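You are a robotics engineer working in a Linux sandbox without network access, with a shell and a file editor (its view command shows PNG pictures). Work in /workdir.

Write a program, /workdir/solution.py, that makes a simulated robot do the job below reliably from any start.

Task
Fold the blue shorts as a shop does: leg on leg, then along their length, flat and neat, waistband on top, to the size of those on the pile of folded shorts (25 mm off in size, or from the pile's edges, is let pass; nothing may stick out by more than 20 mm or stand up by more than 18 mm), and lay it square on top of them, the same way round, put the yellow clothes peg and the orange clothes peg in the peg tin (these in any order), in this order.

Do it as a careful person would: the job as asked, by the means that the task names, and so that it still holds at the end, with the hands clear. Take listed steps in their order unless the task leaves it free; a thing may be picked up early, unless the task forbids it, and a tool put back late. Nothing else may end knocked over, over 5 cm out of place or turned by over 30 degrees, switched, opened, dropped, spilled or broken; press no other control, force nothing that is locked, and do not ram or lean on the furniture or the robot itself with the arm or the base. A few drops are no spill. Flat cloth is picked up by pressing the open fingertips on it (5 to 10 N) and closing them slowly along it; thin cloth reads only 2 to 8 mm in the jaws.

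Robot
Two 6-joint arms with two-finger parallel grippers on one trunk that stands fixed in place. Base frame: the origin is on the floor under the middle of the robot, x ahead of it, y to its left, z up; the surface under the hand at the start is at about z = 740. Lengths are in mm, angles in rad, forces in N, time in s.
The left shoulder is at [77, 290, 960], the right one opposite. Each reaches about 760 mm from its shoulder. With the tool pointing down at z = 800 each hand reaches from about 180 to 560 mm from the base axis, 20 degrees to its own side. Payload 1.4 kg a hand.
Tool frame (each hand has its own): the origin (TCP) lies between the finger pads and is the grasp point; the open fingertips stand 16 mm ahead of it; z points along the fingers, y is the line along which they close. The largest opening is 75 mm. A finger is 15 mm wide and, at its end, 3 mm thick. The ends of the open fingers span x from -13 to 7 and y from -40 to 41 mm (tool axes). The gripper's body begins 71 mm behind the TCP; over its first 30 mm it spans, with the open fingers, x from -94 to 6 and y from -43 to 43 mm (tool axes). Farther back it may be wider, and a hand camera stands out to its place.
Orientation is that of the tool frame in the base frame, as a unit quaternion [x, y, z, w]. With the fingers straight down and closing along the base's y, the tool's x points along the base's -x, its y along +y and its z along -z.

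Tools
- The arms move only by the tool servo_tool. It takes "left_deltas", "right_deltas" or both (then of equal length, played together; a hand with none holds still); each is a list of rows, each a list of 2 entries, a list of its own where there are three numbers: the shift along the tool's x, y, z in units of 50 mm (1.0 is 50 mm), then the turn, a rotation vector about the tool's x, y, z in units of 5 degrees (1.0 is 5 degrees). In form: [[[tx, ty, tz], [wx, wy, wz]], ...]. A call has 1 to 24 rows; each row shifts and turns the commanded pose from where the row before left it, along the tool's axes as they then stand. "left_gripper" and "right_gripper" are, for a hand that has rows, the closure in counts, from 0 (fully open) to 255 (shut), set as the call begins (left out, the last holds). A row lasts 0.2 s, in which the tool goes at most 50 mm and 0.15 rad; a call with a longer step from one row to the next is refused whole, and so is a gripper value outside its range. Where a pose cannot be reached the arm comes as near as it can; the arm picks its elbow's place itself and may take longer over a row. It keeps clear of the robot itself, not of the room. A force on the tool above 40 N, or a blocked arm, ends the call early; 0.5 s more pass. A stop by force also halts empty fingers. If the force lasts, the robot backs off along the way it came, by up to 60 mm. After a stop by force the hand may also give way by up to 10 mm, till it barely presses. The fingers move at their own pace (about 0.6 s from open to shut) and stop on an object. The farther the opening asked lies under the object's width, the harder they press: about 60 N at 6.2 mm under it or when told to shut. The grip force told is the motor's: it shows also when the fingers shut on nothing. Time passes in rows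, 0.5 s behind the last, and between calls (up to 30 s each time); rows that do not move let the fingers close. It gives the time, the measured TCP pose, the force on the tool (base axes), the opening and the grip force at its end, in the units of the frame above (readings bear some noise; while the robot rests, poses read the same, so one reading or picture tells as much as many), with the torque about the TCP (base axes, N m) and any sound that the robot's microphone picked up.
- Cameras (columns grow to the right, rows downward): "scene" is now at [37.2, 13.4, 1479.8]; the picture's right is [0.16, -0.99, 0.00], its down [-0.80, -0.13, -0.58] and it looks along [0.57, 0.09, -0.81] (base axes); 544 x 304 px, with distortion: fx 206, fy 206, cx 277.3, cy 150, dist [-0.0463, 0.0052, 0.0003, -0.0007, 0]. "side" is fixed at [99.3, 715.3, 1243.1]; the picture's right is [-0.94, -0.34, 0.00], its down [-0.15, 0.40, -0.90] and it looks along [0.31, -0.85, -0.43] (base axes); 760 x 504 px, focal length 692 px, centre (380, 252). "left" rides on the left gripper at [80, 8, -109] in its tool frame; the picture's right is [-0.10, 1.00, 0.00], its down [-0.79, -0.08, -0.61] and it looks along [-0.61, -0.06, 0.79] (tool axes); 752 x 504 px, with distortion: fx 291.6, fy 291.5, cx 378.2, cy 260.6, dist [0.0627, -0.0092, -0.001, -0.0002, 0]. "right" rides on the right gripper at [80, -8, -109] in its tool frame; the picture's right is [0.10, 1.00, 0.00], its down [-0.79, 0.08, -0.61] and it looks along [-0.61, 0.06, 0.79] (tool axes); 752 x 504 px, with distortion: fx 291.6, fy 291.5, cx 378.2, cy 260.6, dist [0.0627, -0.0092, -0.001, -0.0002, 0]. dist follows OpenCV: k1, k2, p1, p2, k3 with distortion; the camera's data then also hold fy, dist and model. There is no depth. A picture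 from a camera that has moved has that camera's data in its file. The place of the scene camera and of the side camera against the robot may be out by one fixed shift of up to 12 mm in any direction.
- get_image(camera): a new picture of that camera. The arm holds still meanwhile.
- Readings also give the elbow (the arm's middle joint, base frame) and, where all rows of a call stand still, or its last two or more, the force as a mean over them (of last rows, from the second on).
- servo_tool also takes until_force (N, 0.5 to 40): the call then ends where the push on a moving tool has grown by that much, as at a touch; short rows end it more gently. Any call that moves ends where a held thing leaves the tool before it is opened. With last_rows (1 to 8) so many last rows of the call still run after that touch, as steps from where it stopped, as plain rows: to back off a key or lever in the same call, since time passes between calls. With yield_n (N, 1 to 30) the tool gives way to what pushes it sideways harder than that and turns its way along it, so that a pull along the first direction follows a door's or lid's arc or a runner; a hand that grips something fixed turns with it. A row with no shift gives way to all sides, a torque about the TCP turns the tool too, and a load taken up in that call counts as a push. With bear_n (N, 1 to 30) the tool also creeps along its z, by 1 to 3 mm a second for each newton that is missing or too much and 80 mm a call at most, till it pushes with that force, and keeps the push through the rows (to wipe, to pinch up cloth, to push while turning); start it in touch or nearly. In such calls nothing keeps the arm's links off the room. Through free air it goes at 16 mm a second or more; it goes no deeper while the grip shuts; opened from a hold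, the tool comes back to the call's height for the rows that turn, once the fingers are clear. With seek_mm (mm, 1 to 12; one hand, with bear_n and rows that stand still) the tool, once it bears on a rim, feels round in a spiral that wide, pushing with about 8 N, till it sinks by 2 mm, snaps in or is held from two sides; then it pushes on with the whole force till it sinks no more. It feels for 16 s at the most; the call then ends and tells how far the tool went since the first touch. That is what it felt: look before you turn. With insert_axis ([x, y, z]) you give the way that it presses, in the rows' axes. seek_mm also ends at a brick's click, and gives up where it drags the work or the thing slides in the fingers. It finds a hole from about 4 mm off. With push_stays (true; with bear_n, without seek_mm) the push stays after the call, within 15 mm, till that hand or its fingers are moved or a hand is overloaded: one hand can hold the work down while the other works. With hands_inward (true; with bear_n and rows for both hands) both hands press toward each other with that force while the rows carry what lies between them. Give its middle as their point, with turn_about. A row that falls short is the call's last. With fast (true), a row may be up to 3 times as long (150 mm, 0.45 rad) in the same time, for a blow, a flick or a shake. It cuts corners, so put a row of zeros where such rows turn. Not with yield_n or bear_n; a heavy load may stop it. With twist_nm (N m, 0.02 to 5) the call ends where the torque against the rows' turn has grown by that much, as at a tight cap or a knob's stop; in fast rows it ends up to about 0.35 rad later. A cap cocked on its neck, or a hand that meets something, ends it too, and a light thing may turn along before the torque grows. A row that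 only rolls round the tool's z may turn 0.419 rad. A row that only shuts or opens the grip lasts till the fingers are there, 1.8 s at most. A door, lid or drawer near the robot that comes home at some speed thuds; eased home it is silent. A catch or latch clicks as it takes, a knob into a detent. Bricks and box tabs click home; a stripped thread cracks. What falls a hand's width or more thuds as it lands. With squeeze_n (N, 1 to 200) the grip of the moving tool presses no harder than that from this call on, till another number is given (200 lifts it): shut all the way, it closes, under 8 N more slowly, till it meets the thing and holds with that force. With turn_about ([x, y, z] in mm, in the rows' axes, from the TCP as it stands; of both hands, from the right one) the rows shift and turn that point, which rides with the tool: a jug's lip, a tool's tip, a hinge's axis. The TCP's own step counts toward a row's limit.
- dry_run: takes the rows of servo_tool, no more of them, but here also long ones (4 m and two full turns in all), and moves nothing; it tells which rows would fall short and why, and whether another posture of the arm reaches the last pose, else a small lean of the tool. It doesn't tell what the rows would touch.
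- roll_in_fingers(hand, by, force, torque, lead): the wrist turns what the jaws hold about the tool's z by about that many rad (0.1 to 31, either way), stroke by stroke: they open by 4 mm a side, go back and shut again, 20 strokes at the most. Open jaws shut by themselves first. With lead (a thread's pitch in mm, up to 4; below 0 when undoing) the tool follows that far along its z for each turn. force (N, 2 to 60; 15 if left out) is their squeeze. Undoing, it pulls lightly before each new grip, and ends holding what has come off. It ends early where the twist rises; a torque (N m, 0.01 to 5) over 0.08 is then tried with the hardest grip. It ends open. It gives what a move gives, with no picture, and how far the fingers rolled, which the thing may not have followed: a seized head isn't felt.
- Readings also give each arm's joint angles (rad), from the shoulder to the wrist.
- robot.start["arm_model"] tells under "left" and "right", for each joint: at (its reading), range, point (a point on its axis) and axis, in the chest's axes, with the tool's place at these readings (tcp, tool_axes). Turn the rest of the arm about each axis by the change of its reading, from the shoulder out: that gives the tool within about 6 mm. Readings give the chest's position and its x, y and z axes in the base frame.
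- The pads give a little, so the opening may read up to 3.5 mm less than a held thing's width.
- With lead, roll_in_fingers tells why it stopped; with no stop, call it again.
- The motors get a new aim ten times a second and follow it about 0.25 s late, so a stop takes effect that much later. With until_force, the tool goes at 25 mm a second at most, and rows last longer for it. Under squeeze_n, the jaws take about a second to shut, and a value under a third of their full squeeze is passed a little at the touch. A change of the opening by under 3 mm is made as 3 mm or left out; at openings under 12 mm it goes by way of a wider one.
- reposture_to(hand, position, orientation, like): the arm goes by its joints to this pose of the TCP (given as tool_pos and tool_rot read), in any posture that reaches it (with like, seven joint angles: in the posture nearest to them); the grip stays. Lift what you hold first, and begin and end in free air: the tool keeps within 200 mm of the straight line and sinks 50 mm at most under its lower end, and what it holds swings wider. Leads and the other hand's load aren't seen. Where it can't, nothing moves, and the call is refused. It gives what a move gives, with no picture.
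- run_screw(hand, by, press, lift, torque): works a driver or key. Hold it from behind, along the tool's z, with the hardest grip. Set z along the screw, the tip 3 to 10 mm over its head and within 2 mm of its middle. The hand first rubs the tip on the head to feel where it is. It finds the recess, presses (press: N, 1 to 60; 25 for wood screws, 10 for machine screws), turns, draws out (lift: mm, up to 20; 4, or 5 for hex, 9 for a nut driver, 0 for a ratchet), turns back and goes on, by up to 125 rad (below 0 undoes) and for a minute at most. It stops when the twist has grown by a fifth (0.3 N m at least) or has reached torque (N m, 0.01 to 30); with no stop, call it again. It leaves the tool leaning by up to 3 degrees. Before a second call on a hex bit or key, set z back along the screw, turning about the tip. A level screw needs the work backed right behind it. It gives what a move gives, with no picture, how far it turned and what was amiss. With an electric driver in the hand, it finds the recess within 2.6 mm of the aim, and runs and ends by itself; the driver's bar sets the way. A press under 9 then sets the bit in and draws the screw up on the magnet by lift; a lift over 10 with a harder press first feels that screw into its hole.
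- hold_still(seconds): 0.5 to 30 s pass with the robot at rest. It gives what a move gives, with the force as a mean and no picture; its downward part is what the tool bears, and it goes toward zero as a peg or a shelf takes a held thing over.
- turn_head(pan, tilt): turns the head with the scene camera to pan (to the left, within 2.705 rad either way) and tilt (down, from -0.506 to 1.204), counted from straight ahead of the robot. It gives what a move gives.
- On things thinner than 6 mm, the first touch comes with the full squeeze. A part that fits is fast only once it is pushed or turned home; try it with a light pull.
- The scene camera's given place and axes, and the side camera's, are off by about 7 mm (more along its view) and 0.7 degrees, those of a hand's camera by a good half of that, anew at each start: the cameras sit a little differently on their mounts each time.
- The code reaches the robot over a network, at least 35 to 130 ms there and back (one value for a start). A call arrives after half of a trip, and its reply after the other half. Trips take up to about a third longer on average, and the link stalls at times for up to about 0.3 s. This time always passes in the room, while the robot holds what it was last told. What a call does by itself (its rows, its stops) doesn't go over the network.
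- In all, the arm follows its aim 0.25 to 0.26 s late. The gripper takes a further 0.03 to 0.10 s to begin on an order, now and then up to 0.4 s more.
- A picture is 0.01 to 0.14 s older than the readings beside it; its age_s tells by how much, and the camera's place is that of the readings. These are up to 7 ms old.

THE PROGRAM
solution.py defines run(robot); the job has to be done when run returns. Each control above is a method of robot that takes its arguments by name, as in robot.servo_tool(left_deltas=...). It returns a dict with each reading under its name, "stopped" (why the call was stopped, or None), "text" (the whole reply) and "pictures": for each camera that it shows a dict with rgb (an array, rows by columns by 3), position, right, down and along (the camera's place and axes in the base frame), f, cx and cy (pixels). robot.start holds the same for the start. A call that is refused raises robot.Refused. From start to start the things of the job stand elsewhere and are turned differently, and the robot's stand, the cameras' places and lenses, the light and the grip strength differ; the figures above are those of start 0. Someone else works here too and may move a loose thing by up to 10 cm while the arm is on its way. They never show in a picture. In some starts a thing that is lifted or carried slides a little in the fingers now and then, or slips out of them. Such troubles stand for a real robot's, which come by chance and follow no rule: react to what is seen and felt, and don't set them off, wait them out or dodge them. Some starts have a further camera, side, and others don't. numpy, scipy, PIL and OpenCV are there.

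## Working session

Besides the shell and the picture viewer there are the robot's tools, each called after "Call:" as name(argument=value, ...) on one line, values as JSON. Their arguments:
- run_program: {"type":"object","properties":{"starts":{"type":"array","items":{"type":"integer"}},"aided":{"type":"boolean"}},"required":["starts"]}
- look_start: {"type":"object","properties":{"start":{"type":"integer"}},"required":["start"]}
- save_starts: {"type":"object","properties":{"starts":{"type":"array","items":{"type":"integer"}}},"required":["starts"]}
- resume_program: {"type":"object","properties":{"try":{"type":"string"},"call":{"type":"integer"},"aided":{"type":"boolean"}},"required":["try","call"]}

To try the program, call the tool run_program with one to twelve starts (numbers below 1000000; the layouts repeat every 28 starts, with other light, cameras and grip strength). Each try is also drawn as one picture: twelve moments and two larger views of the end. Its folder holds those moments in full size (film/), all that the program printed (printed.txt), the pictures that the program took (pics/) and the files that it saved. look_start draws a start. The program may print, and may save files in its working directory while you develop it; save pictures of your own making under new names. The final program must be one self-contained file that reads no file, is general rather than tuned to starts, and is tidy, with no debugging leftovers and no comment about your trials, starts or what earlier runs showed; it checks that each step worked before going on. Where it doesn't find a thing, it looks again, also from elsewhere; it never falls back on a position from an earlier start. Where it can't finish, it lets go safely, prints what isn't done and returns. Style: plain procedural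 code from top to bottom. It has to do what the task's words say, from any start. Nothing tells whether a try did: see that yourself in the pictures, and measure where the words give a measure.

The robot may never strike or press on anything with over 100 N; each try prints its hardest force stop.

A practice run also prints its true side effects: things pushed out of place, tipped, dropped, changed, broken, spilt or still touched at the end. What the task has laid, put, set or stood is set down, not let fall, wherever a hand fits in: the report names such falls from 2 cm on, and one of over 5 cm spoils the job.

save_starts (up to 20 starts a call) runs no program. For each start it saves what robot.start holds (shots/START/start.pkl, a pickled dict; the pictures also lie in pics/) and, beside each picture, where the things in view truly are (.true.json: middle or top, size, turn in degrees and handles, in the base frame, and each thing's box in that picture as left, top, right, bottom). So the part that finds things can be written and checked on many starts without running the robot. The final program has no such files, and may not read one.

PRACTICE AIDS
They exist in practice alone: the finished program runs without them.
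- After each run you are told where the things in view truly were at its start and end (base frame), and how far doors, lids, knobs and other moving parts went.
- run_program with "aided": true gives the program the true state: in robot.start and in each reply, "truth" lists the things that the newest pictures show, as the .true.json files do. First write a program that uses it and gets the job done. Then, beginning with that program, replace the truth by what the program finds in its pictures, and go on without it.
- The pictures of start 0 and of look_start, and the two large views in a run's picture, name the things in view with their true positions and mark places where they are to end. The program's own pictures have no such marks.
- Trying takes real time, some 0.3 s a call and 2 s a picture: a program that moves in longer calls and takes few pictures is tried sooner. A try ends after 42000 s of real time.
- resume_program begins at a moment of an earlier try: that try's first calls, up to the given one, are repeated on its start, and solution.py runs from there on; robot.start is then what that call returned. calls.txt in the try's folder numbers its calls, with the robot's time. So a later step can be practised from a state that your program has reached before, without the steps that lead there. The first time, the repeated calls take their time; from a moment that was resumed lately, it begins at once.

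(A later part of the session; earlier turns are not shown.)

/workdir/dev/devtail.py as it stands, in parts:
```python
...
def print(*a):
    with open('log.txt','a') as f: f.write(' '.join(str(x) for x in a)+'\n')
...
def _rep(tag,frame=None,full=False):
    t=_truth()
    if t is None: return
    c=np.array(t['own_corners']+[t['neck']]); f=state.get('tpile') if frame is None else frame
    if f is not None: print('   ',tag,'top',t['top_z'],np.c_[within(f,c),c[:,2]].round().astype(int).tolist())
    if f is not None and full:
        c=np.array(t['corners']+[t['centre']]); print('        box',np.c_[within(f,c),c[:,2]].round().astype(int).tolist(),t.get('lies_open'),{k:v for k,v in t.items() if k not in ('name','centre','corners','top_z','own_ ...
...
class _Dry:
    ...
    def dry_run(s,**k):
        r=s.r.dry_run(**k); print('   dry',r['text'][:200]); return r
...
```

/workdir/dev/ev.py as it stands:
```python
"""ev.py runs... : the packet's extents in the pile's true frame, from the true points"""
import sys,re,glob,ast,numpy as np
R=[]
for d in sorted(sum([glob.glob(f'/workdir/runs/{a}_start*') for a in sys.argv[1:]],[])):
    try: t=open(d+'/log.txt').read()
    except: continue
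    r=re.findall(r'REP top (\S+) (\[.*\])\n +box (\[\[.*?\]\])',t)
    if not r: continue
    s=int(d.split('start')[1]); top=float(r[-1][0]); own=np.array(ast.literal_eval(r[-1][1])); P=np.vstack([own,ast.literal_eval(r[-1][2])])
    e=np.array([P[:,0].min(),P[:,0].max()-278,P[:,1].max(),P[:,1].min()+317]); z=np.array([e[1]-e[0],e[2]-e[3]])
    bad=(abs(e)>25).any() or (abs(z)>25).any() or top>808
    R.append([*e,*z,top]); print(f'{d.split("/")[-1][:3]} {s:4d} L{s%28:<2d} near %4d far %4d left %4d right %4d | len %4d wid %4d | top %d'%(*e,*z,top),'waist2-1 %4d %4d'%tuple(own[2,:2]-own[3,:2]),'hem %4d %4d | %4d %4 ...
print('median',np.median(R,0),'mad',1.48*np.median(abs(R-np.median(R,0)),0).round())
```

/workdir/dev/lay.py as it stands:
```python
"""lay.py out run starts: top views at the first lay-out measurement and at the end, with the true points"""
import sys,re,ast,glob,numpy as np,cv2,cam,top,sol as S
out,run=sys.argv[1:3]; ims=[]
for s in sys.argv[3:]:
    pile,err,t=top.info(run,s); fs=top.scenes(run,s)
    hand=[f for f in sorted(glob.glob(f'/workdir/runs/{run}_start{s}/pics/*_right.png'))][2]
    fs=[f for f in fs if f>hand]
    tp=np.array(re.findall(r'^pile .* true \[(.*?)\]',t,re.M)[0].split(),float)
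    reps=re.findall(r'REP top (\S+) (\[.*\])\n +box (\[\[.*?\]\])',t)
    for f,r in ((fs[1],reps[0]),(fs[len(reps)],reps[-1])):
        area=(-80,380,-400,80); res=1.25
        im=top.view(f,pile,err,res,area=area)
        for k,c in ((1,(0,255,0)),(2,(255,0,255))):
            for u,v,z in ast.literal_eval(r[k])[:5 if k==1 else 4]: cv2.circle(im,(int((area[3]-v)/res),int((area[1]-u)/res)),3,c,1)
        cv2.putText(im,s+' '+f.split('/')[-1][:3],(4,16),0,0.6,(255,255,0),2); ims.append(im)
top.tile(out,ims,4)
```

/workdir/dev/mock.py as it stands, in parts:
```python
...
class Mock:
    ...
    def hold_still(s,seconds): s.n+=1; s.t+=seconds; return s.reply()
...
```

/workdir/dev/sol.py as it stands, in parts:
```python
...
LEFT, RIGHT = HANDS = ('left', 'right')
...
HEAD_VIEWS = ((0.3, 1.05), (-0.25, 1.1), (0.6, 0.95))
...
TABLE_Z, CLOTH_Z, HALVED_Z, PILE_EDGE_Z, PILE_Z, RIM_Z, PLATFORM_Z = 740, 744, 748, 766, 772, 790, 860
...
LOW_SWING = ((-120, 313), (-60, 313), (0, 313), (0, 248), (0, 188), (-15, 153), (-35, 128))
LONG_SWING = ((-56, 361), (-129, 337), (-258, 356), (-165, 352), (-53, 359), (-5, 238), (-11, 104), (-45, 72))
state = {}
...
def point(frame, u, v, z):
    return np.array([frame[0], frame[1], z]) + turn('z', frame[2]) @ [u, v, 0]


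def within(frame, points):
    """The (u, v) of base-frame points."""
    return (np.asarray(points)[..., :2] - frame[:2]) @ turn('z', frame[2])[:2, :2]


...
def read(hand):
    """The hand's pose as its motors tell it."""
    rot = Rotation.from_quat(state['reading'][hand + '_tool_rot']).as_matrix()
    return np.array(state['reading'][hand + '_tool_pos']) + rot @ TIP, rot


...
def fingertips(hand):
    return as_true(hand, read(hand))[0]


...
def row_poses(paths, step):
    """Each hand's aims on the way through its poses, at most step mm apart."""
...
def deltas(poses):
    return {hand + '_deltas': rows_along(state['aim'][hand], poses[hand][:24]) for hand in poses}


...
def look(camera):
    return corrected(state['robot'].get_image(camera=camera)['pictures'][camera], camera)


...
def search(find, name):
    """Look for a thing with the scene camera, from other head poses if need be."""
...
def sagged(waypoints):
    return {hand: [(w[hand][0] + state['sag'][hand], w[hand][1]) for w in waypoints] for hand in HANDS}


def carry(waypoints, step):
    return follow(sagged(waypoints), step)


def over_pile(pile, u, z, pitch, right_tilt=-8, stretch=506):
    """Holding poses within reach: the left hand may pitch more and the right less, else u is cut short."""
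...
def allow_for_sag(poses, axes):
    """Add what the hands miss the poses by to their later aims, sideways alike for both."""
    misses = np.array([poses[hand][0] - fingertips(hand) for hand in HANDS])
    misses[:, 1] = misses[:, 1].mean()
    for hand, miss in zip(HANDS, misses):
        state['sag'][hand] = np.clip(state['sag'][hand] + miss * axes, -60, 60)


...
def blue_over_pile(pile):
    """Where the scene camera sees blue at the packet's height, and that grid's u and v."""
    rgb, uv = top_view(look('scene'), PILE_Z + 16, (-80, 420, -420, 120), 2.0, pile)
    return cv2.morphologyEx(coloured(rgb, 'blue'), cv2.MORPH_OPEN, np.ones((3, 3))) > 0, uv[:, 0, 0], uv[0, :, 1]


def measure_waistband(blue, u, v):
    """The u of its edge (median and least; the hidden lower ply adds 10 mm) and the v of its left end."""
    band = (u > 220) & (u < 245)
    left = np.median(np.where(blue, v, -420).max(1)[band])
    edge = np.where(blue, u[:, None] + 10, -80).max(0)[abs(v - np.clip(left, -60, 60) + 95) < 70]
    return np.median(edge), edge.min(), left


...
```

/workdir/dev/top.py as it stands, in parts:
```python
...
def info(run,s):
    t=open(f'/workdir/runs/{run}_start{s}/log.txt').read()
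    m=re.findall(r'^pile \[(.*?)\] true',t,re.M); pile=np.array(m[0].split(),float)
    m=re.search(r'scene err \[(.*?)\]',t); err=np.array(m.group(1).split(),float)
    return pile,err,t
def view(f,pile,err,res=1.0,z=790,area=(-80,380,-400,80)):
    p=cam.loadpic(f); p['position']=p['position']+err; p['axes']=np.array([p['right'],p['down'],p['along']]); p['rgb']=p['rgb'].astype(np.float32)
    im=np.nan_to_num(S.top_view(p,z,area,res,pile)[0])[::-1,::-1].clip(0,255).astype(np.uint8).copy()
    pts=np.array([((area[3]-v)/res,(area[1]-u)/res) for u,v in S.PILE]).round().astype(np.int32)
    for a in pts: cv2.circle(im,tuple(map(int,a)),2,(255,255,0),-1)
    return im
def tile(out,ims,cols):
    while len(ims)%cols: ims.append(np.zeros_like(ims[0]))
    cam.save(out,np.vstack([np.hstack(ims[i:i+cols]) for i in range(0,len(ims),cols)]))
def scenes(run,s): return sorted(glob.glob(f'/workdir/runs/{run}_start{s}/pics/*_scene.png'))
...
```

```bash
cd /workdir/dev; python ev.py 054; python sk3.py 054; grep -h "^Laid\|^On the" ../runs/054_*/log.txt | paste - - | head -20; grep -c "cut short" ../runs/054_*/log.txt
```

```text
054  672 L0  near   -8 far   -4 left    1 right    7 | len    4 wid   -6 | top 801 waist2-1  -15  -10 hem  196 -310 |  190 -299 n=1 
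054  674 L2  near   -7 far   -1 left    4 right    9 | len    6 wid   -5 | top 802 waist2-1  -11    1 hem  192 -308 |  184 -297 n=1 
054  676 L4  near  -17 far  -11 left   -2 right    6 | len    6 wid   -8 | top 802 waist2-1  -13  -18 hem  189 -311 |  180 -307 n=1 
054  679 L7  near  -17 far   -3 left   -2 right    8 | len   14 wid  -10 | top 797 waist2-1  -19  -20 hem  205 -309 |  174 -297 n=1 
054  681 L9  near   -2 far  -11 left    9 right   11 | len   -9 wid   -2 | top 810 waist2-1  -11   -5 hem  218 -306 |  208 -294 n=3 BAD
054  682 L10 near    4 far    2 left    6 right   18 | len   -2 wid  -12 | top 808 waist2-1  -16    5 hem  195 -299 |  156 -263 n=1 
054  683 L11 near    5 far    3 left   -2 right    4 | len   -2 wid   -6 | top 800 waist2-1  -14   -3 hem  201 -302 |  160 -313 n=1 
054  686 L14 near  -17 far   -7 left   -1 right   11 | len   10 wid  -12 | top 809 waist2-1  -19  -15 hem  188 -306 |  179 -296 n=1 BAD
054  688 L16 near   -5 far   -4 left    5 right   16 | len    1 wid  -11 | top 800 waist2-1   -3    6 hem  213 -297 |  192 -301 n=1 
054  691 L19 near    1 far   -4 left   21 right   19 | len   -5 wid    2 | top 819 waist2-1  -11  -14 hem  203 -298 |  197 -272 n=2 BAD
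054  693 L21 near  -11 far   -5 left   -8 right    1 | len    6 wid   -9 | top 808 waist2-1  -11   -9 hem  201 -309 |  185 -316 n=1 
054  695 L23 near  -10 far   -1 left    5 right    2 | len    9 wid    3 | top 803 waist2-1  -10  -29 hem  195 -315 |  185 -315 n=1 
median [ -7.5  -4.    2.5   8.5   5.   -7.  802.5] mad [10.36  4.44  5.92  5.92  5.92  5.92  5.92]
L0  054 672 pile  400  -94   1 dyaw  0.1 | ready u   91  100 (L-R  -8) v  -27 -237 dz -21 -10 | near   3 v -32 -236 | neck 276   1 waist 286 -177 n-w  -3 hem 211 -302 top 820
L2  054 674 pile  440  -28   5 dyaw  0.5 | ready u   91   98 (L-R  -7) v  -24 -219 dz -26 -13 | near  -2 v -33 -231 | neck 271   5 waist 287 -179 n-w -10 hem 197 -306 top 827
L4  054 676 pile  375 -122  -2 dyaw -0.1 | ready u   89  102 (L-R -12) v  -27 -233 dz -25 -14 | near   5 v -32 -238 | neck 275  -4 waist 281 -176 n-w   1 hem 205 -305 top 825
L7  054 679 pile  468 -106   5 dyaw  0.8 | ready u   93  102 (L-R  -8) v  -26 -237 dz -26  -9 | near  -1 v -35 -241 | neck 275  -2 waist 287 -172 n-w  -3 hem 218 -302 top 817
L9  054 681 pile  481  -97   2 dyaw  0.8 | ready u   89  101 (L-R -12) v  -31 -228 dz -27 -15 | near   4 v -36 -239 | neck 234  19 waist 264 -163 n-w -26 hem 223 -288 top 820
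L10 054 682 pile  531 -154   2 dyaw -0.7 | ready u   67   80 (L-R -13) v  -33 -231 dz -30 -15 | near   4 v -30 -230 | neck 278  23 waist 297 -165 n-w -13 hem 220 -282 top 835
L11 054 683 pile  530 -181  -3 dyaw -0.2 | ready u   55   62 (L-R  -6) v  -31 -243 dz -19 -11 | near  -2 v -35 -236 | neck 306 -21 waist 296 -202 n-w  14 hem 212 -301 top 820
L14 054 686 pile  507   -2  -2 dyaw  0.2 | ready u   90  100 (L-R  -9) v  -25 -225 dz -27  -5 | near  -1 v -36 -234 | neck 282  -8 waist 290 -180 n-w   1 hem 197 -302 top 827
L16 054 688 pile  538 -101  -2 dyaw  0.7 | ready u   90   96 (L-R  -5) v  -22 -231 dz -32  -9 | near   0 v -36 -239 | neck 273  15 waist 288 -176 n-w -13 hem 234 -287 top 823
L19 054 691 pile  503  -69  -1 dyaw  0.4 | ready u   90  101 (L-R -11) v  -25 -222 dz -24 -10 | near  -1 v -40 -236 | neck 246  27 waist 278 -149 n-w -26 hem 210 -298 top 825
L21 054 693 pile  465 -116   1 dyaw -0.1 | ready u   89  102 (L-R -13) v  -28 -230 dz -22 -13 | near   4 v -37 -240 | neck 278  -7 waist 285 -183 n-w  -2 hem 212 -305 top 817
L23 054 695 pile  370  -89   2 dyaw -0.8 | ready u   93   99 (L-R  -5) v  -20 -230 dz -59 -20 | near -12 v -27 -237 | neck 271   9 waist 287 -161 n-w -13 hem 212 -307 top 824
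Laid out: waistband at 280 (least 276), left edge at 6.	On the pile: waistband at 270 (least 266), left edge at 2.
Laid out: waistband at 278 (least 274), left edge at 8.	On the pile: waistband at 270 (least 264), left edge at 8.
Laid out: waistband at 280 (least 276), left edge at 8.	On the pile: waistband at 266 (least 264), left edge at 0.
Laid out: waistband at 280 (least 276), left edge at 10.	On the pile: waistband at 268 (least 262), left edge at 4.
Laid out: waistband at 257 (least 214), left edge at -32.	Laid out: waistband at 250 (least 212), left edge at -74.
Laid out: waistband at 258 (least 252), left edge at 13.	On the pile: waistband at 258 (least 252), left edge at 8.
Laid out: waistband at 280 (least 276), left edge at 24.	On the pile: waistband at 270 (least 266), left edge at 10.
Laid out: waistband at 290 (least 288), left edge at -12.	On the pile: waistband at 278 (least 274), left edge at -4.
Laid out: waistband at 284 (least 280), left edge at 0.	On the pile: waistband at 268 (least 266), left edge at -6.
Laid out: waistband at 278 (least 274), left edge at 13.	On the pile: waistband at 270 (least 268), left edge at 0.
Laid out: waistband at 262 (least 250), left edge at 19.	Laid out: waistband at 262 (least 250), left edge at 16.
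On the pile: waistband at 261 (least 252), left edge at 20.	Laid out: waistband at 280 (least 278), left edge at 0.
On the pile: waistband at 270 (least 268), left edge at -2.	Laid out: waistband at 278 (least 274), left edge at 20.
On the pile: waistband at 272 (least 268), left edge at 10.	
../runs/054_start672/log.txt:1
../runs/054_start674/log.txt:0
../runs/054_start676/log.txt:1
../runs/054_start679/log.txt:0
../runs/054_start681/log.txt:0
../runs/054_start682/log.txt:0
../runs/054_start683/log.txt:1
../runs/054_start686/log.txt:0
../runs/054_start688/log.txt:0
../runs/054_start691/log.txt:0
../runs/054_start693/log.txt:0
../runs/054_start695/log.txt:1
```

```bash
cd /workdir/runs; for s in 672 674 676 679 681 682 683 686 688 691 693 695; do echo "== $s L$((s%28))"; grep -A1 "^halved" 054_start$s/log.txt | tail -1; grep "^press\|^pinch\|down to" 054_start$s/log.txt | awk '/down to/{printf "%s ", $0; next} {print}' | cut -c1-220 | sed 's/  */ /g' | sed -n '1,2p;5,9p'; done
```

```text
== 672 L0
    true top 766.0 [[276, -67, 742], [278, -61, 756], [740, 70, 757], [744, 65, 748], [739, 255, 753]]
 down to [-1. 0. -2.] d [ 2. 3. 10.] press t=22 | l [275 538 745] d=[ 2 3 26] Fz=16 w=53.7
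pinch t=26 | l [292 539 744] d=[19 5 26] Fz=14 w=3.5
 down to [-1. 2. -1.] [-1. -1. 5.] d [ 4. 1. 11.] [ 7. -1. 11.] press t=82 | l [474 220 749] d=[ 6 0 33] Fz=16 w=74.8 | r [479 8 743] d=[ 9 1 28] Fz=8 w=74.8
pinch t=88 | l [481 211 749] d=[12 -8 33] Fz=13 w=7.8 | r [479 14 742] d=[ 9 7 26] Fz=7 w=10.0
== 674 L2
    true top 767.0 [[262, -9, 742], [267, -11, 759], [735, 119, 758], [740, 119, 748], [733, 306, 757]]
 down to [-2. -1. -6.] d [ 6. -0. 10.] press t=18 | l [276 593 741] d=[ 6 1 23] Fz=11 w=54.0
pinch t=23 | l [287 594 741] d=[17 2 23] Fz=11 w=4.6
 down to [ 1. 0. -1.] [-0. -0. 6.] d [ 6. 0. 11.] [0. 2. 8.] press t=73 | l [470 275 745] d=[ 9 -1 29] Fz=12 w=75.0 | r [475 67 754] d=[ 5 9 35] Fz=8 w=75.0
pinch t=79 | l [482 270 745] d=[21 -6 28] Fz=10 w=9.0 | r [483 75 754] d=[13 17 34] Fz=6 w=7.3
== 676 L4
    true top 766.0 [[206, -108, 742], [211, -109, 760], [681, 6, 758], [686, 12, 747], [683, 196, 758]]
 down to [ 0. -1. -0.] d [ 2. -0. 6.] press t=20 | l [234 487 742] d=[ 2 0 20] Fz=19 w=53.7
pinch t=24 | l [250 488 741] d=[19 1 19] Fz=16 w=4.7
 down to [-3. -1. -1.] [2. 1. 0.] d [ 5. -1. 9.] [ 8. -0. 13.] press t=82 | l [420 168 746] d=[ 6 -5 28] Fz=15 w=74.6 | r [412 -45 747] d=[ 9 2 33] Fz=14 w=74.5
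pinch t=89 | l [432 161 746] d=[ 19 -12 27] Fz=13 w=10.6 | r [416 -36 747] d=[13 11 33] Fz=13 w=10.2
== 679 L7
    true top 768.0 [[269, -120, 742], [281, -120, 761], [740, 21, 757], [743, 15, 748], [736, 204, 756]]
 down to [ 0. -1. 1.] d [1. 2. 5.] press t=21 | l [285 497 745] d=[ 2 3 22] Fz=21 w=53.5
pinch t=24 | l [303 500 745] d=[20 6 22] Fz=17 w=7.3
 down to [1. 1. 1.] [ 1. -0. 5.] d [6. 2. 9.] [ 4. -1. 11.] press t=81 | l [472 173 749] d=[ 8 -1 31] Fz=14 w=74.5 | r [481 -37 750] d=[ 8 1 33] Fz=10 w=74.9
pinch t=87 | l [480 164 750] d=[ 16 -11 32] Fz=12 w=10.1 | r [483 -31 749] d=[10 7 33] Fz=10 w=8.8
== 681 L9
    true top 766.0 [[201, -114, 742], [201, -105, 756], [673, 16, 756], [680, 9, 748], [675, 200, 754]]
 down to [ 1. -0. -0.] d [-3. 3. 7.] press t=21 | l [230 483 747] d=[-2 4 26] Fz=28 w=54.0
pinch t=28 | l [244 483 746] d=[11 4 25] Fz=24 w=3.5
 down to [-1. 1. 1.] [-2. -0. -1.] d [5. 3. 8.] [ 5. 4. 14.] press t=86 | l [421 171 748] d=[ 8 0 30] Fz=16 w=74.8 | r [422 -40 749] d=[ 6 6 36] Fz=15 w=75.0
pinch t=93 | l [430 161 748] d=[ 16 -10 29] Fz=14 w=9.0 | r [429 -30 749] d=[14 16 35] Fz=13 w=8.8
== 682 L10
    true top 771.0 [[284, -167, 742], [298, -149, 762], [762, -45, 755], [766, -59, 748], [767, 134, 748]]
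 down to [ 0. -2. -0.] d [ 3. -1. 7.] press t=20 | l [341 459 748] d=[10 2 27] Fz=28 w=53.8
pinch t=25 | l [362 465 748] d=[31 9 27] Fz=21 w=5.5
 down to [2. 1. 5.] [0. 0. 1.] d [ 1. -2. 10.] [ 4. -0. 13.] press t=92 | l [505 110 748] d=[ 7 -5 30] Fz=8 w=74.9 | r [ 497 -102 747] d=[ 7 1 33] Fz=12 w=74.5
pinch t=99 | l [512 103 748] d=[ 14 -12 31] Fz=9 w=7.4 | r [497 -95 745] d=[ 6 8 32] Fz=12 w=6.6
== 683 L11
    true top 767.0 [[307, -168, 742], [326, -181, 756], [787, -35, 755], [786, -45, 747], [782, 146, 753]]
 down to [ 2. -0. 1.] d [-3. 5. 6.] press t=20 | l [348 444 745] d=[10 11 23] Fz=19 w=53.8
pinch t=24 | l [363 450 747] d=[25 16 25] Fz=15 w=6.9
 down to [ 2. -1. 0.] [-0. 0. 8.] d [ 4. 3. 12.] [5. 2. 8.] press t=83 | l [516 105 756] d=[ 7 -2 41] Fz=14 w=74.5 | r [ 519 -108 749] d=[ 8 3 30] Fz=9 w=74.8
pinch t=89 | l [522 95 757] d=[ 13 -11 42] Fz=12 w=7.1 | r [ 525 -102 748] d=[13 8 29] Fz=7 w=6.3
== 686 L14
    true top 767.0 [[267, -11, 742], [261, -8, 760], [732, 115, 757], [742, 121, 748], [733, 304, 759]]
 down to [-1. -2. -3.] d [ 8. 2. 13.] press t=21 | l [289 603 747] d=[ 8 1 32] Fz=16 w=54.0
pinch t=28 | l [302 604 748] d=[21 3 33] Fz=14 w=5.6
 down to [3. 1. 2.] [-0. 1. 6.] d [2. 1. 9.] [2. 3. 9.] press t=90 | l [467 276 748] d=[ 5 0 30] Fz=12 w=75.0 | r [475 67 751] d=[ 6 9 33] Fz=8 w=74.8
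pinch t=96 | l [474 270 748] d=[12 -5 30] Fz=13 w=8.6 | r [480 74 752] d=[11 16 34] Fz=6 w=8.4
== 688 L16
    true top 775.0 [[319, -125, 742], [334, -125, 763], [791, 28, 755], [793, 14, 748], [781, 207, 750]]
 down to [ 2. -1. 2.] d [-2. 5. 8.] press t=18 | l [325 496 743] d=[ 3 7 23] Fz=17 w=53.6
pinch t=22 | l [345 501 744] d=[23 12 24] Fz=14 w=3.7
 down to [-2. 1. -2.] [1. 1. 4.] d [ 5. 5. 10.] [3. 1. 7.] press t=80 | l [520 159 752] d=[ 8 2 36] Fz=14 w=75.1 | r [531 -52 753] d=[ 8 5 33] Fz=9 w=75.1
pinch t=87 | l [532 150 753] d=[20 -7 36] Fz=10 w=7.8 | r [539 -45 754] d=[15 11 34] Fz=8 w=7.8
== 691 L19
    true top 766.0 [[266, -63, 742], [265, -56, 757], [737, 72, 757], [742, 66, 748], [736, 256, 753]]
 down to [-0. 0. -3.] d [-1. 3. 10.] press t=18 | l [290 546 752] d=[ 1 6 34] Fz=21 w=54.0
pinch t=25 | l [308 545 751] d=[18 5 33] Fz=19 w=10.8
 down to [-3. -0. -1.] [-0. -0. 4.] d [ 6. 1. 14.] [4. 1. 8.] press t=75 | l [478 229 750] d=[ 7 0 37] Fz=15 w=75.1 | r [482 16 746] d=[ 8 4 28] Fz=7 w=74.5
pinch t=82 | l [485 221 749] d=[14 -8 37] Fz=13 w=8.6 | r [484 24 746] d=[10 13 34] Fz=8 w=6.2
== 693 L21
    true top 768.0 [[296, -118, 742], [317, -132, 758], [773, 6, 756], [776, 0, 747], [773, 188, 757]]
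 down to [ 0. -2. -2.] d [ 1. -1. 7.] press t=18 | l [340 499 745] d=[ 7 3 23] Fz=16 w=53.6
pinch t=24 | l [361 505 745] d=[28 9 24] Fz=14 w=4.7
 down to [ 1. -0. 4.] [-1. 2. -1.] d [ 1. -1. 12.] [0. 1. 7.] press t=82 | l [509 159 747] d=[ 5 -3 32] Fz=11 w=74.5 | r [513 -54 748] d=[ 7 5 27] Fz=8 w=74.9
pinch t=88 | l [517 153 747] d=[13 -9 32] Fz=9 w=8.6 | r [514 -51 747] d=[ 9 8 27] Fz=6 w=7.6
== 695 L23
    true top 765.0 [[210, -53, 742], [211, -64, 757], [684, 47, 753], [690, 64, 747], [687, 240, 761]]
 down to [-1. -3. -6.] d [2. 1. 8.] press t=18 | l [240 534 736] d=[ 1 0 16] Fz=11 w=53.8
pinch t=22 | l [251 535 735] d=[12 1 16] Fz=12 w=3.6
 down to [-1. -1. -1.] [1. 0. 1.] d [-22. 18. -17.] [-1. 2. 10.] press t=78 | l [424 213 748] d=[-18 13 4] Fz=14 w=74.6 | r [414 3 749] d=[ 3 5 32] Fz=12 w=75.0
pinch t=84 | l [439 208 748] d=[-3 8 3] Fz=12 w=8.4 | r [419 12 749] d=[ 8 14 32] Fz=10 w=7.8
```

```bash
cd /workdir/dev; ls ../runs/054_start686/film ../runs/054_start686/pics | head -60; cat fin.py | head -30; python lay.py l1 054 691 681 686 693
```

```text
../runs/054_start686/film:
00_0s.png
01_4s.png
02_15s.png
03_27s.png
04_43s.png
05_61s.png
06_70s.png
07_81s.png
08_95s.png
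09_100s.png
10_117s.png
11_120s.png

../runs/054_start686/pics:
000_left.json
000_left.png
000_right.json
000_right.png
000_scene.json
000_scene.png
000_side.json
000_side.png
003_scene.json
003_scene.png
004_scene.json
004_scene.png
005_scene.json
005_scene.png
008_left.json
008_left.png
013_left.json
013_left.png
018_left.json
018_left.png
059_scene.json
059_scene.png
060_scene.json
060_scene.png
063_left.json
063_left.png
064_right.json
064_right.png
068_left.json
068_left.png
069_right.json
069_right.png
073_left.json
073_left.png
074_right.json
074_right.png
089_scene.json
089_scene.png
097_scene.json
097_scene.png
106_scene.json
106_scene.png
import sys,glob,numpy as np,cv2
from cam import *
# fin.py out run cam idx cols res starts... : top views round the pile
src=open('lib2.py').read(); PILE=eval(src[src.index('PILE={')+5:].split('\n')[0])
out,run,c,idx,cols,res=sys.argv[1:7]; cols=int(cols); res=float(res); ims=[]
for s in sys.argv[7:]:
  for k in idx.split(','):
    f=sorted(glob.glob(f'/workdir/runs/{run}_start{s}/pics/*_{c}.png'))[int(k)]; x,y,_=PILE.get(int(s)%28,(600,-170,0))
    im=ortho(loadpic(f),778,x-200,x+200,y-210,y+230,res); cv2.putText(im,s,(4,16),0,0.6,(255,255,0),2); ims.append(im)
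while len(ims)%cols: ims.append(np.zeros_like(ims[0]))
save(out,np.vstack([np.hstack(ims[i:i+cols]) for i in range(0,len(ims),cols)]))
```

View /workdir/view/l1.png

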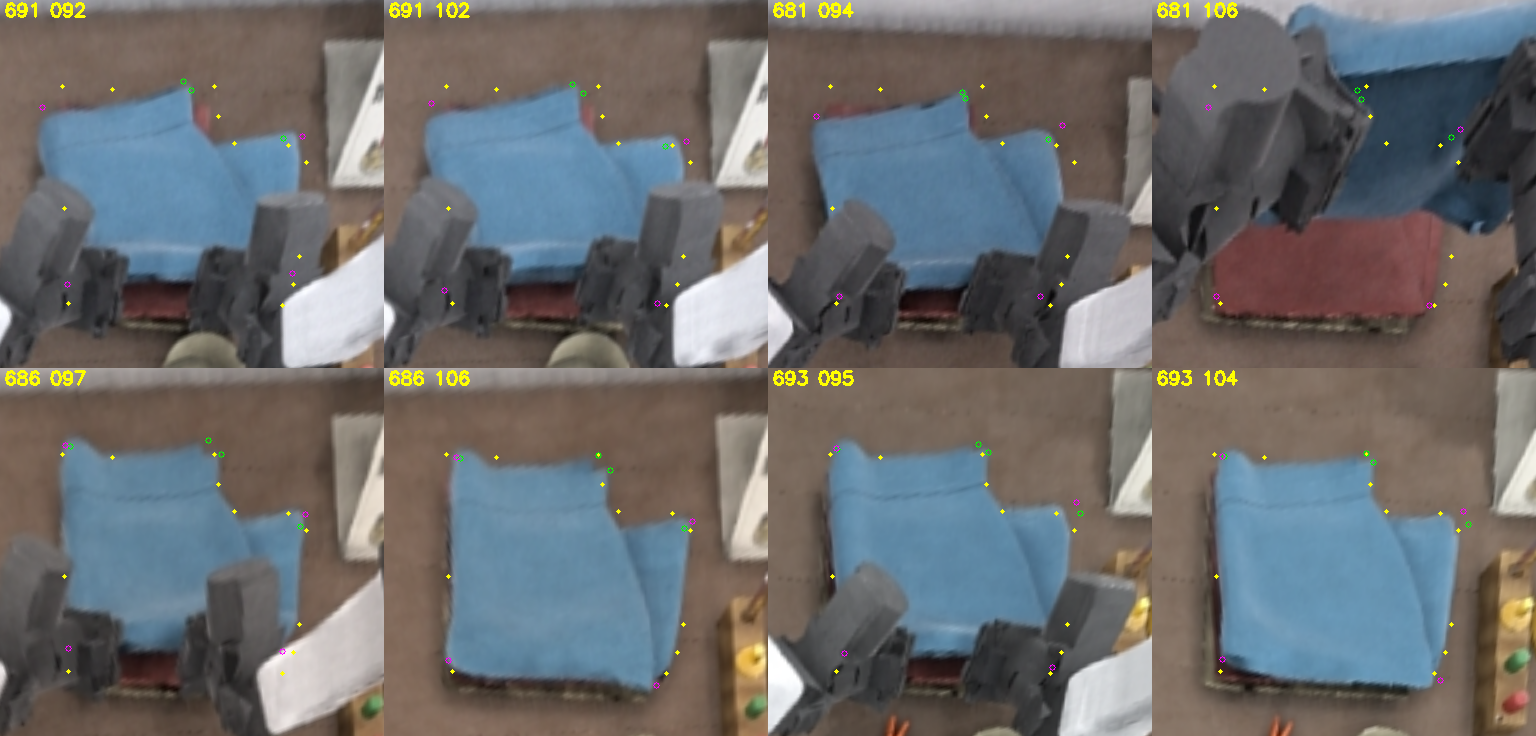

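```bash
cd /workdir/runs; ls 054_start691/pics/*_scene.png 054_start681/pics/*_scene.png | xargs -n1 basename | tr '\n' ' '; ls 054_start691/film 054_start681/film 054_start691/pics/000*png 054_start681/pics/000*png| tr '\n' ' '; grep -v box 054_start681/log.txt | sed -n '/^hang/,$p' | cut -c1-170; grep -v box 054_start691/log.txt | sed -n '/^hang/,$p' | cut -c1-170; cd ../dev; cat chain.py | head -80
```

```text
000_scene.png 003_scene.png 004_scene.png 005_scene.png 058_scene.png 059_scene.png 086_scene.png 094_scene.png 096_scene.png 104_scene.png 106_scene.png 114_scene.png 123_scene.png 000_scene.png 003_scene.png 004_scene.png 005_scene.png 056_scene.png 057_scene.png 084_scene.png 092_scene.png 094_scene.png 102_scene.png 111_scene.png 054_start681/pics/000_left.png 054_start681/pics/000_right.png 054_start681/pics/000_scene.png 054_start681/pics/000_side.png 054_start691/pics/000_left.png 054_start691/pics/000_right.png 054_start691/pics/000_scene.png 054_start691/pics/000_side.png  054_start681/film: 00_0s.png 01_4s.png 02_21s.png 03_42s.png 04_59s.png 05_70s.png 06_80s.png 07_97s.png 08_107s.png 09_119s.png 10_131s.png 11_141s.png  054_start691/film: 00_0s.png 01_3s.png 02_15s.png 03_30s.png 04_47s.png 05_59s.png 06_65s.png 07_76s.png 08_92s.png 09_98s.png 10_114s.png 11_120s.png hang t=97 | l [ 398   48 1086] d=[ -9  -2 -15] Fz=-5 w=8.5 | r [ 418 -146 1082] d=[ -3  12 -16] Fz=-3 w=8.0
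  grips [ -23.2 -246.2]
pile None true [469.6 -94.9   2. ]
sag t=100 | l [ 572 -125 1058] d=[-11  -9 -27] Fz=-1 w=8.2 | r [ 594 -321 1070] d=[  1  18 -15] Fz=1 w=7.8
   dry every row is in reach
sag t=105 | l [ 559 -130  842] d=[  1  -9 -11] Fz=-4 w=8.0 | r [ 564 -333  834] d=[ 7 12 -8] Fz=-4 w=7.5
sag t=107 | l [ 506 -127  799] d=[ -3  -6 -14] Fz=-3 w=8.0 | r [ 521 -332  803] d=[ 6 11 -7] Fz=-4 w=7.5
    REP top 820.0 [[223, -288, 767], [206, -271, 773], [257, -167, 796], [264, -163, 774], [234, 19, 764]]
Laid out: waistband at 257 (least 214), left edge at -32.
pile [478.3 -98.1   3.3] true [469.6 -94.9   2. ]
sag t=111 | l [ 571 -125 1059] d=[-12  -7 -26] Fz=-2 w=8.0 | r [ 587 -323 1062] d=[ -6  18 -23] Fz=0 w=7.5
   dry every row is in reach
sag t=117 | l [ 557 -136  842] d=[  0 -13 -12] Fz=-4 w=7.8 | r [ 589 -337  842] d=[ 6  9 -8] Fz=-4 w=7.5
sag t=119 | l [ 510 -125  801] d=[ -1  -7 -12] Fz=-3 w=7.8 | r [ 520 -331  800] d=[  5  10 -10] Fz=-4 w=7.5
    REP top 821.0 [[220, -294, 765], [196, -279, 776], [255, -161, 795], [262, -158, 775], [217, 20, 760]]
Laid out: waistband at 250 (least 212), left edge at -74.
pile [478.3 -98.3   3.3] true [469.6 -94.9   2. ]
sag t=123 | l [ 571 -124 1059] d=[-12  -6 -26] Fz=-1 w=7.8 | r [ 589 -321 1061] d=[ -4  19 -24] Fz=-2 w=7.5
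   dry every row is in reach
sag t=129 | l [ 556 -138  842] d=[ -1 -14 -11] Fz=-4 w=7.0 | r [ 608 -335  842] d=[ 7 11 -9] Fz=-3 w=7.2
sag t=131 | l [ 510 -125  801] d=[ -2  -7 -12] Fz=-4 w=7.0 | r [ 519 -330  803] d=[ 5 10 -8] Fz=-3 w=7.2
    REP top 820.0 [[220, -305, 770], [209, -293, 772], [259, -176, 796], [270, -174, 776], [245, 12, 775]]
Laid out: waistband at 258 (least 252), left edge at 13.
sag t=132 | l [ 511 -126  802] d=[-3 -5  6] Fz=1 w=7.0 | r [ 516 -334  796] d=[10 11  6] Fz=1 w=7.2
sag t=133 | l [ 514 -129  803] d=[-2 -7 13] Fz=2 w=7.0 | r [ 513 -334  796] d=[12 11 10] Fz=2 w=7.5
release t=135 | l [ 512 -127  793] d=[-3 -6 10] Fz=2 w=22.0 | r [ 512 -341  795] d=[12  4 12] Fz=2 w=22.5
    REP top 810.0 [[218, -306, 771], [208, -294, 773], [256, -182, 794], [267, -177, 776], [246, 9, 779]]
On the pile: waistband at 258 (least 252), left edge at 8.
Done: the blue shorts folded square on the pile
end t=141
hang t=86 | l [ 456  107 1062] d=[ -9  -1 -27] Fz=-4 w=8.1 | r [ 485  -73 1075] d=[ 0 12 -9] Fz=2 w=6.2
  grips [ -20.2 -243.2]
pile [501.7 -69.8  -1.2] true [496.6 -70.2  -2. ]
sag t=89 | l [ 593  -98 1061] d=[-10  -6 -24] Fz=-2 w=7.8 | r [ 599 -295 1075] d=[  2  21 -10] Fz=3 w=5.4
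   dry every row is in reach
sag t=94 | l [ 575 -112  838] d=[ -3 -13 -13] Fz=-4 w=7.6 | r [ 571 -308  836] d=[11 14 -1] Fz=-4 w=5.4
sag t=95 | l [ 529 -102  804] d=[ -6 -11 -11] Fz=-3 w=7.6 | r [ 525 -298  802] d=[11 16 -2] Fz=-3 w=5.4
    REP top 825.0 [[210, -298, 780], [207, -274, 773], [267, -159, 792], [278, -149, 776], [246, 27, 762]]
Laid out: waistband at 262 (least 250), left edge at 19.
pile [502.8 -69.8  -1.5] true [496.6 -70.2  -2. ]
sag t=99 | l [ 590 -104 1058] d=[-13  -9 -27] Fz=-2 w=7.6 | r [ 593 -302 1059] d=[ -3  16 -26] Fz=-1 w=5.4
   dry every row is in reach
sag t=105 | l [ 574 -110  842] d=[ -4 -14 -12] Fz=-4 w=7.3 | r [ 558 -305  850] d=[11 13 -3] Fz=-5 w=5.1
sag t=106 | l [ 530 -102  804] d=[ -5 -12 -10] Fz=-4 w=7.3 | r [ 526 -298  816] d=[12 15 11] Fz=3 w=5.1
    REP top 830.0 [[208, -298, 772], [199, -270, 773], [267, -164, 794], [276, -150, 775], [246, 24, 764]]
Laid out: waistband at 262 (least 250), left edge at 16.
sag t=107 | l [ 533 -104  807] d=[ -7 -12  14] Fz=3 w=7.3 | r [ 519 -304  797] d=[17 10 24] Fz=6 w=5.1
sag t=108 | l [ 532 -103  799] d=[ -9 -14  13] Fz=4 w=7.3 | r [ 517 -303  796] d=[21  9 28] Fz=6 w=5.1
release t=114 | l [539 -98 794] d=[-5 -9 13] Fz=4 w=22.4 | r [ 506 -305  781] d=[13  6 17] Fz=4 w=22.1
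    REP top 819.0 [[203, -298, 773], [197, -272, 773], [263, -169, 794], [274, -155, 775], [251, 21, 768]]
On the pile: waistband at 261 (least 252), left edge at 20.
Done: the blue shorts folded square on the pile
end t=120
import numpy as np
def sim(paths,Ln=245.,drag=0.0,Lg=22.,mu=0.6,tau=0.08,T=None,n=20,dt=0.0005):
    """paths: (B,K,2) hand aims at 0.2 s; returns tip x history"""
    B,K,_=paths.shape; ds=Ln/n; g=9810.; T=T or 0.2*K+0.8
    X=np.zeros((B,n+1,2)); X[:,:,0]=paths[:,0,0,None]; X[:,:,1]=paths[:,0,1,None]-ds*np.arange(n+1)
    V=np.zeros_like(X); h=paths[:,0].copy(); h1=h.copy(); kb=g*Lg**3/ds**4; ks=1.2e6; H=[]
    for s in range(int(T/dt)):
        t=s*dt/0.2; k=min(int(t),K-2); a=min(t-k,1); aim=paths[:,k]*(1-a)+paths[:,k+1]*a
        h1+=(aim-h1)*dt/tau; h+=(h1-h)*dt/tau
        A=np.zeros_like(X); A[...,1]=-g
        d=X[:,1:]-X[:,:-1]; l=np.linalg.norm(d,axis=2,keepdims=True); e=d/l
        f=(ks*(l-ds)+200*((V[:,1:]-V[:,:-1])*e).sum(2,keepdims=True))*e; A[:,:-1]+=f; A[:,1:]-=f
        c=kb*(X[:,2:]-2*X[:,1:-1]+X[:,:-2])+20*(V[:,2:]-2*V[:,1:-1]+V[:,:-2]); A[:,2:]-=c; A[:,1:-1]+=2*c; A[:,:-2]-=c
        A-=drag*V
        V+=A*dt; low=X[...,1]+V[...,1]*dt<0
        dv=np.where(low,-X[...,1]/dt-V[...,1],0); V[...,1]+=dv
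        V[...,0]-=np.sign(V[...,0])*np.minimum(abs(V[...,0]),mu*abs(dv))
        X+=V*dt; V[:,0]=(h-X[:,0]+V[:,0]*dt)/dt; X[:,0]=h
        if s%100==0: H.append(X.copy())
    return np.array(H)
if __name__=='__main__':
    C=[]
    for D,pre in ((100,0),(100,1),(160,0),(160,1)):
      for c in (15,40):
        for z1 in (0,25,50):
          for z2,z3,x3 in ((50,50,0),(50,50,-30),(80,60,0),(80,60,-30),(100,60,0)):
            z=245+c; P=[(0,z),(-D/2,z),(-D,z)] if pre else [(-D,z)]*3
            P+=[(-D/2,z),(0,z-z1),(0,z-z1-z2),(x3,z-z1-z2-z3)]
            zz=P[-1][1]; P+=[(x3-10*k,max(zz-30*k,60)) for k in (1,2)]
            C.append(((D,pre,c,z1,z2,z3,x3),P))
    paths=np.array([c[1] for c in C],float)
    R=[sim(paths,drag=d,tau=t)[-1,:,-1,0] for d,t in ((0.3,0.06),(2,0.06),(0.3,0.11),(2,0.11))]
    R=np.array(R).T
    for key in sorted({c[0][:2] for c in C}):
        idx=[i for i,c in enumerate(C) if c[0][:2]==key]
        for i in sorted(idx,key=lambda i:-R[i].min())[:4]: print(C[i][0],R[i].round())
```

```bash
cd /workdir/dev; python - <<'E'
import cv2,numpy as np
a=cv2.imread('/workdir/runs/054_start691/film.png'); print(a.shape)
for f in ('08_92s','09_98s','11_120s'): print(cv2.imread(f'/workdir/runs/054_start691/film/{f}.png').shape)
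import top
ims=[]
for s,n in (('691','111'),('681','123'),('682',None)):
    pile,err,t=top.info('054',s); f=top.scenes('054',s)[-1]
    im=top.view(f,pile,err,1.0,area=(-60,330,-360,70)).astype(np.float32); g=np.median(im[100:300,100:300],axis=(0,1)); im=((im-g)*2.2+g).clip(0,255).astype(np.uint8); ims.append(im)
top.tile('f1',ims,3)
E
```

```text
(1000, 1280, 3)
(400, 640, 3)
(400, 640, 3)
(400, 640, 3)
```

View /workdir/view/f1.png

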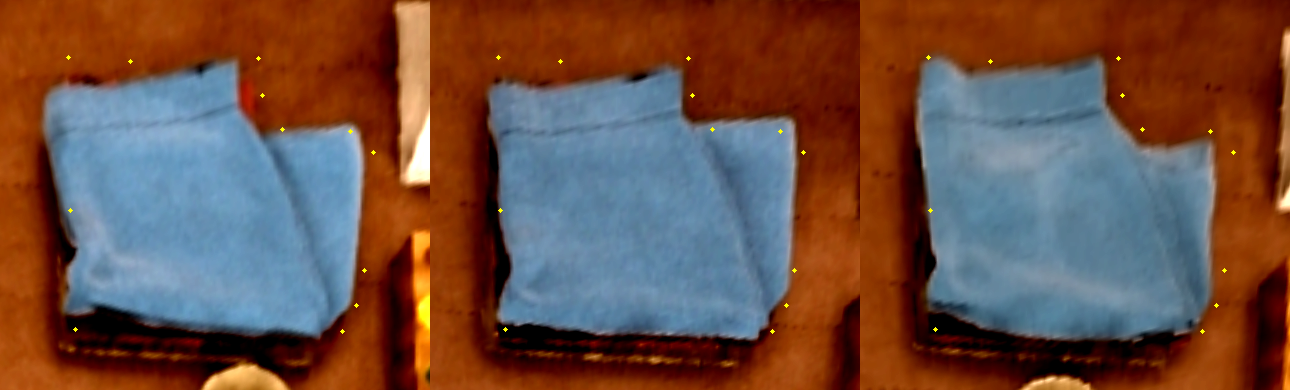

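View /workdir/runs/054_start691/film.png

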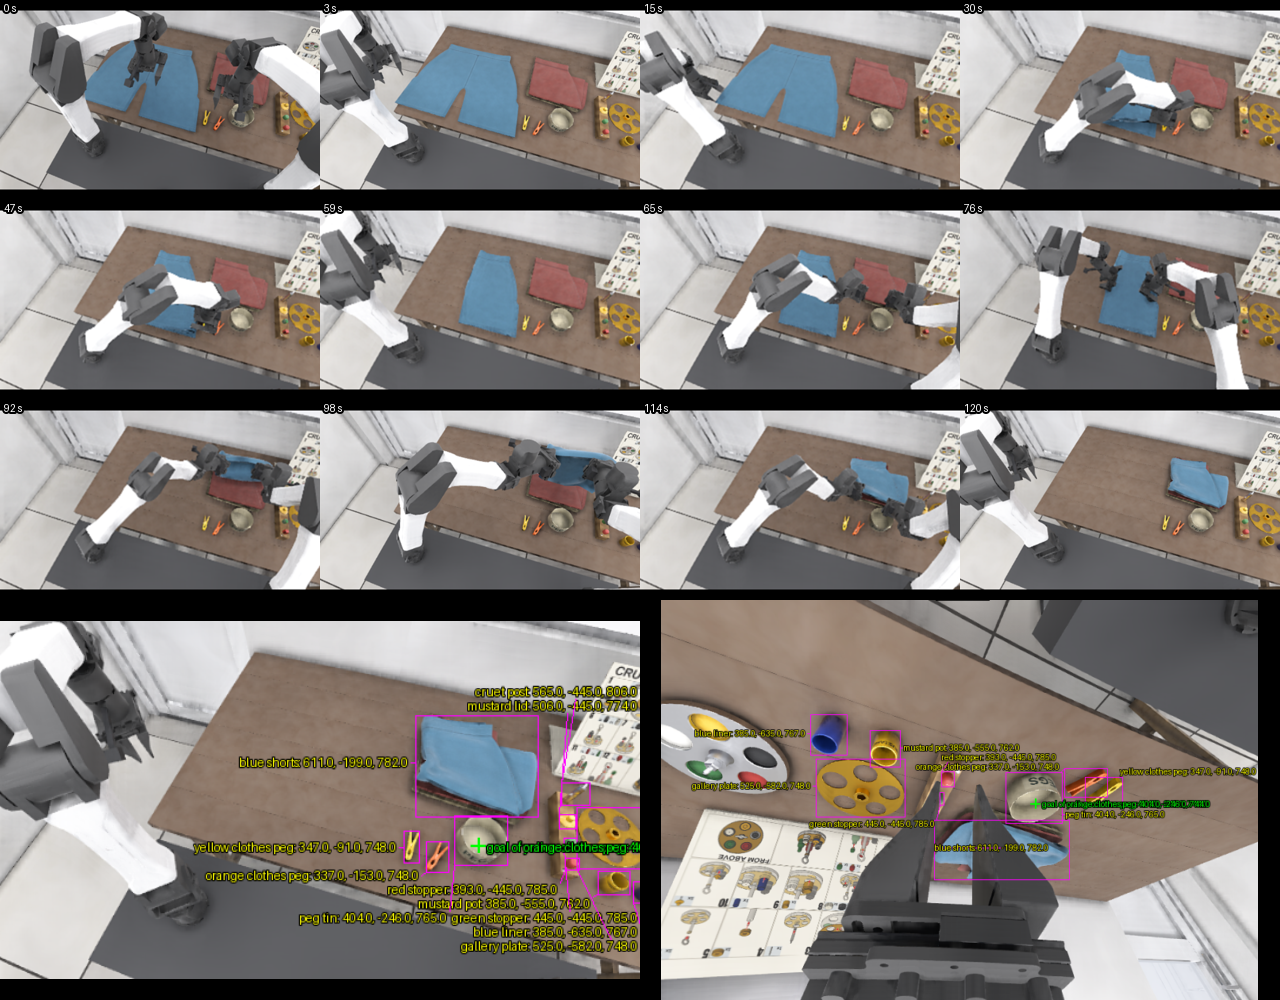

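```bash
cd /workdir/dev; cat > hq.py <<'E'
"""hq.py run start variants: resume solution from the hanging state; variants is a python list of dicts"""
import sys,re,glob
run,s=sys.argv[1:3]; t=open(f'/workdir/runs/{run}_start{s}/log.txt').read(); A=lambda x:list(map(float,x.split()))
err=A(re.search(r'scene err \[(.*?)\]',t).group(1)); pile=A(re.search(r'^pile \[(.*?)\]',t,re.M).group(1)); grips=A(re.search(r'grips \[(.*?)\]',t).group(1))
E={h:[A(x) for x in re.findall(rf'locate {h} red \w+ \[(.*?)\] \[(.*?)\]',t)[-1]] for h in ('left','right')}
pics=sorted(glob.glob(f'/workdir/runs/{run}_start{s}/pics/*.png')); r=[f for f in pics if f.endswith('right.png') and '/000_' not in f][2]
print('resume at',int(next(f for f in pics if f>r and 'scene' in f).split('/')[-1][:3])-1)
h=f'''
VARIANTS={sys.argv[3]}
def _lay(pile,cap=150,swing=LONG_SWING,veer=0,side=0,up=0,tilt=2):
    reach = within(pile, over_pile(pile, 240, 962, 85)[LEFT][0])[0]
    far=min(reach,cap); print('--- reach %.0f far %.0f'%(reach,far))
    def swung(u, height, stretch=506):
        return over_pile([*point(pile,0,side,0)[:2],pile[2]], far + u, PILE_Z + up + height, np.interp(height, [70, 200, 300], [70, 85, 90]), tilt, stretch)
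    ready = swung(*swing[0])
    carry([ready] * 4, 40)
    allow_for_sag(ready, [1, 1, 1])
    state['sag'][RIGHT][0] -= state['sag'][LEFT][0] + veer
    state['sag'][LEFT][0] = 0
    carry([ready] * 5, 40)
    for stretch in range(506, 470, -6):
        path = [swung(u, height, stretch) for u, height in swing[1:]]
        if 'every row is in reach' in state['robot'].dry_run(**deltas(row_poses(sagged(path), 149)))['text']:
            break
    t0=state['reading']['time_s']; carry(path, 149); print('  swing took %.2f'%(state['reading']['time_s']-t0),'hands',*[within(pile,fingertips(h)).round() for h in HANDS],*[round(fingertips(h)[2]) for h in HANDS])
    look('scene'); _rep('swung')
    for u, height, pitch in ((min(far - 50, 75), 55, 55), (28, 30, 50)):
        poses = over_pile(pile, u, PILE_Z + height, pitch)
        carry([poses], 20)
        allow_for_sag(poses, [1, 1, 1])
    print('  measure',np.round(measure_waistband(*blue_over_pile(pile))),'red',state['tpile'])
def _run(robot):
    state.update({{'robot': robot, 'reading': robot.hold_still(seconds=0.5), 'head': HEAD_VIEWS[0],
                  'camera error': dict(scene=np.array({err}),left=np.zeros(3),right=np.zeros(3)),
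                  'hand error': {{h: (np.array(e[0]), Rotation.from_rotvec(e[1],degrees=True).as_matrix()) for h,e in {E}.items()}},
                  'grips': dict(zip(HANDS,{grips})), 'sag': {{hand: np.zeros(3) for hand in HANDS}}}})
    state['aim'] = {{hand: read(hand) for hand in HANDS}}; pile=np.array({pile}); look('scene')
    for k,v in enumerate(VARIANTS):
        if k:
            state['sag'] = {{hand: sag * [0, 1, 0] for hand, sag in state['sag'].items()}}
            carry([over_pile(pile, 40, 900, 70), over_pile(pile, 40, 1080, 85)], 35)
        print('=====',{{a:b for a,b in v.items() if a!='swing'}},'LOW' if v.get('swing')==LOW_SWING else v.get('swing','')); _lay(pile,**v)
'''
open('/workdir/solution.py','w').write(open('sol.py').read()+open('devtail.py').read()+h)
E
python hq.py 054 691 "[dict(),dict(cap=195),dict(cap=220,swing=LOW_SWING),dict(cap=195,up=25),dict(cap=195,side=-20)]"
```

```text
resume at 83
```

Call:
resume_program(try="054_start691", call=83, aided=true)

```text
start 691: the program ran to its end; ended at 155 s after 46 calls; force stops 0; side effects: line shorts is still touched; picture: runs/055_start691/film.png
truly, at the start (base frame, mm): blue shorts middle [503.0, 260.0, 743.0], its own corners (two of the hem, then the upper outer ends) [[265.0, -57.0, 746.0], [265.0, 577.0, 746.0], [745.0, 458.0, 747.0], [744.0, 65.0, 750.0]], the middle of its top edge [745.0, 260.0, 743.0], 100% lying open; yellow clothes peg middle [347.0, -91.0, 748.0], turned -3.0 degrees; peg tin top [404.0, -246.0, 744.0], turned -89.0 degrees; orange clothes peg middle [337.0, -153.0, 748.0], turned -22.0 degrees; peg tin middle [404.0, -246.0, 765.0], turned -89.0 degrees; red stopper middle [393.0, -445.0, 785.0], turned -90.0 degrees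; folded red shorts middle [630.0, -233.0, 764.0], turned -92.0 degrees; folded beige shorts middle [624.0, -227.0, 748.0], turned -94.0 degrees; green stopper middle [445.0, -445.0, 785.0], turned -90.0 degrees; mustard lid middle [506.0, -445.0, 774.0], turned -90.0 degrees; cruet post middle [565.0, -445.0, 806.0], turned -90.0 degrees
truly, at the end (base frame, mm): blue shorts middle [630.0, -210.0, 783.0], its own corners (two of the hem, then the upper outer ends) [[702.0, -394.0, 771.0], [691.0, -379.0, 769.0], [759.0, -267.0, 790.0], [780.0, -262.0, 773.0]], the middle of its top edge [772.0, -83.0, 793.0], 30% lying open; yellow clothes peg middle [347.0, -91.0, 748.0], turned -3.0 degrees; peg tin top [404.0, -246.0, 744.0], turned -89.0 degrees; orange clothes peg middle [337.0, -153.0, 748.0], turned -22.0 degrees; peg tin middle [404.0, -246.0, 765.0], turned -89.0 degrees; cruet post middle [565.0, -445.0, 806.0], turned -90.0 degrees; folded red shorts middle [626.0, -232.0, 764.0], turned -92.0 degrees; folded beige shorts middle [624.0, -227.0, 748.0], turned -94.0 degrees; red stopper middle [393.0, -445.0, 785.0], turned -90.0 degrees; gallery plate middle [525.0, -582.0, 748.0], turned -90.0 degrees; cruet set leaflet middle [768.0, -650.0, 873.0], turned -90.0 degrees
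```

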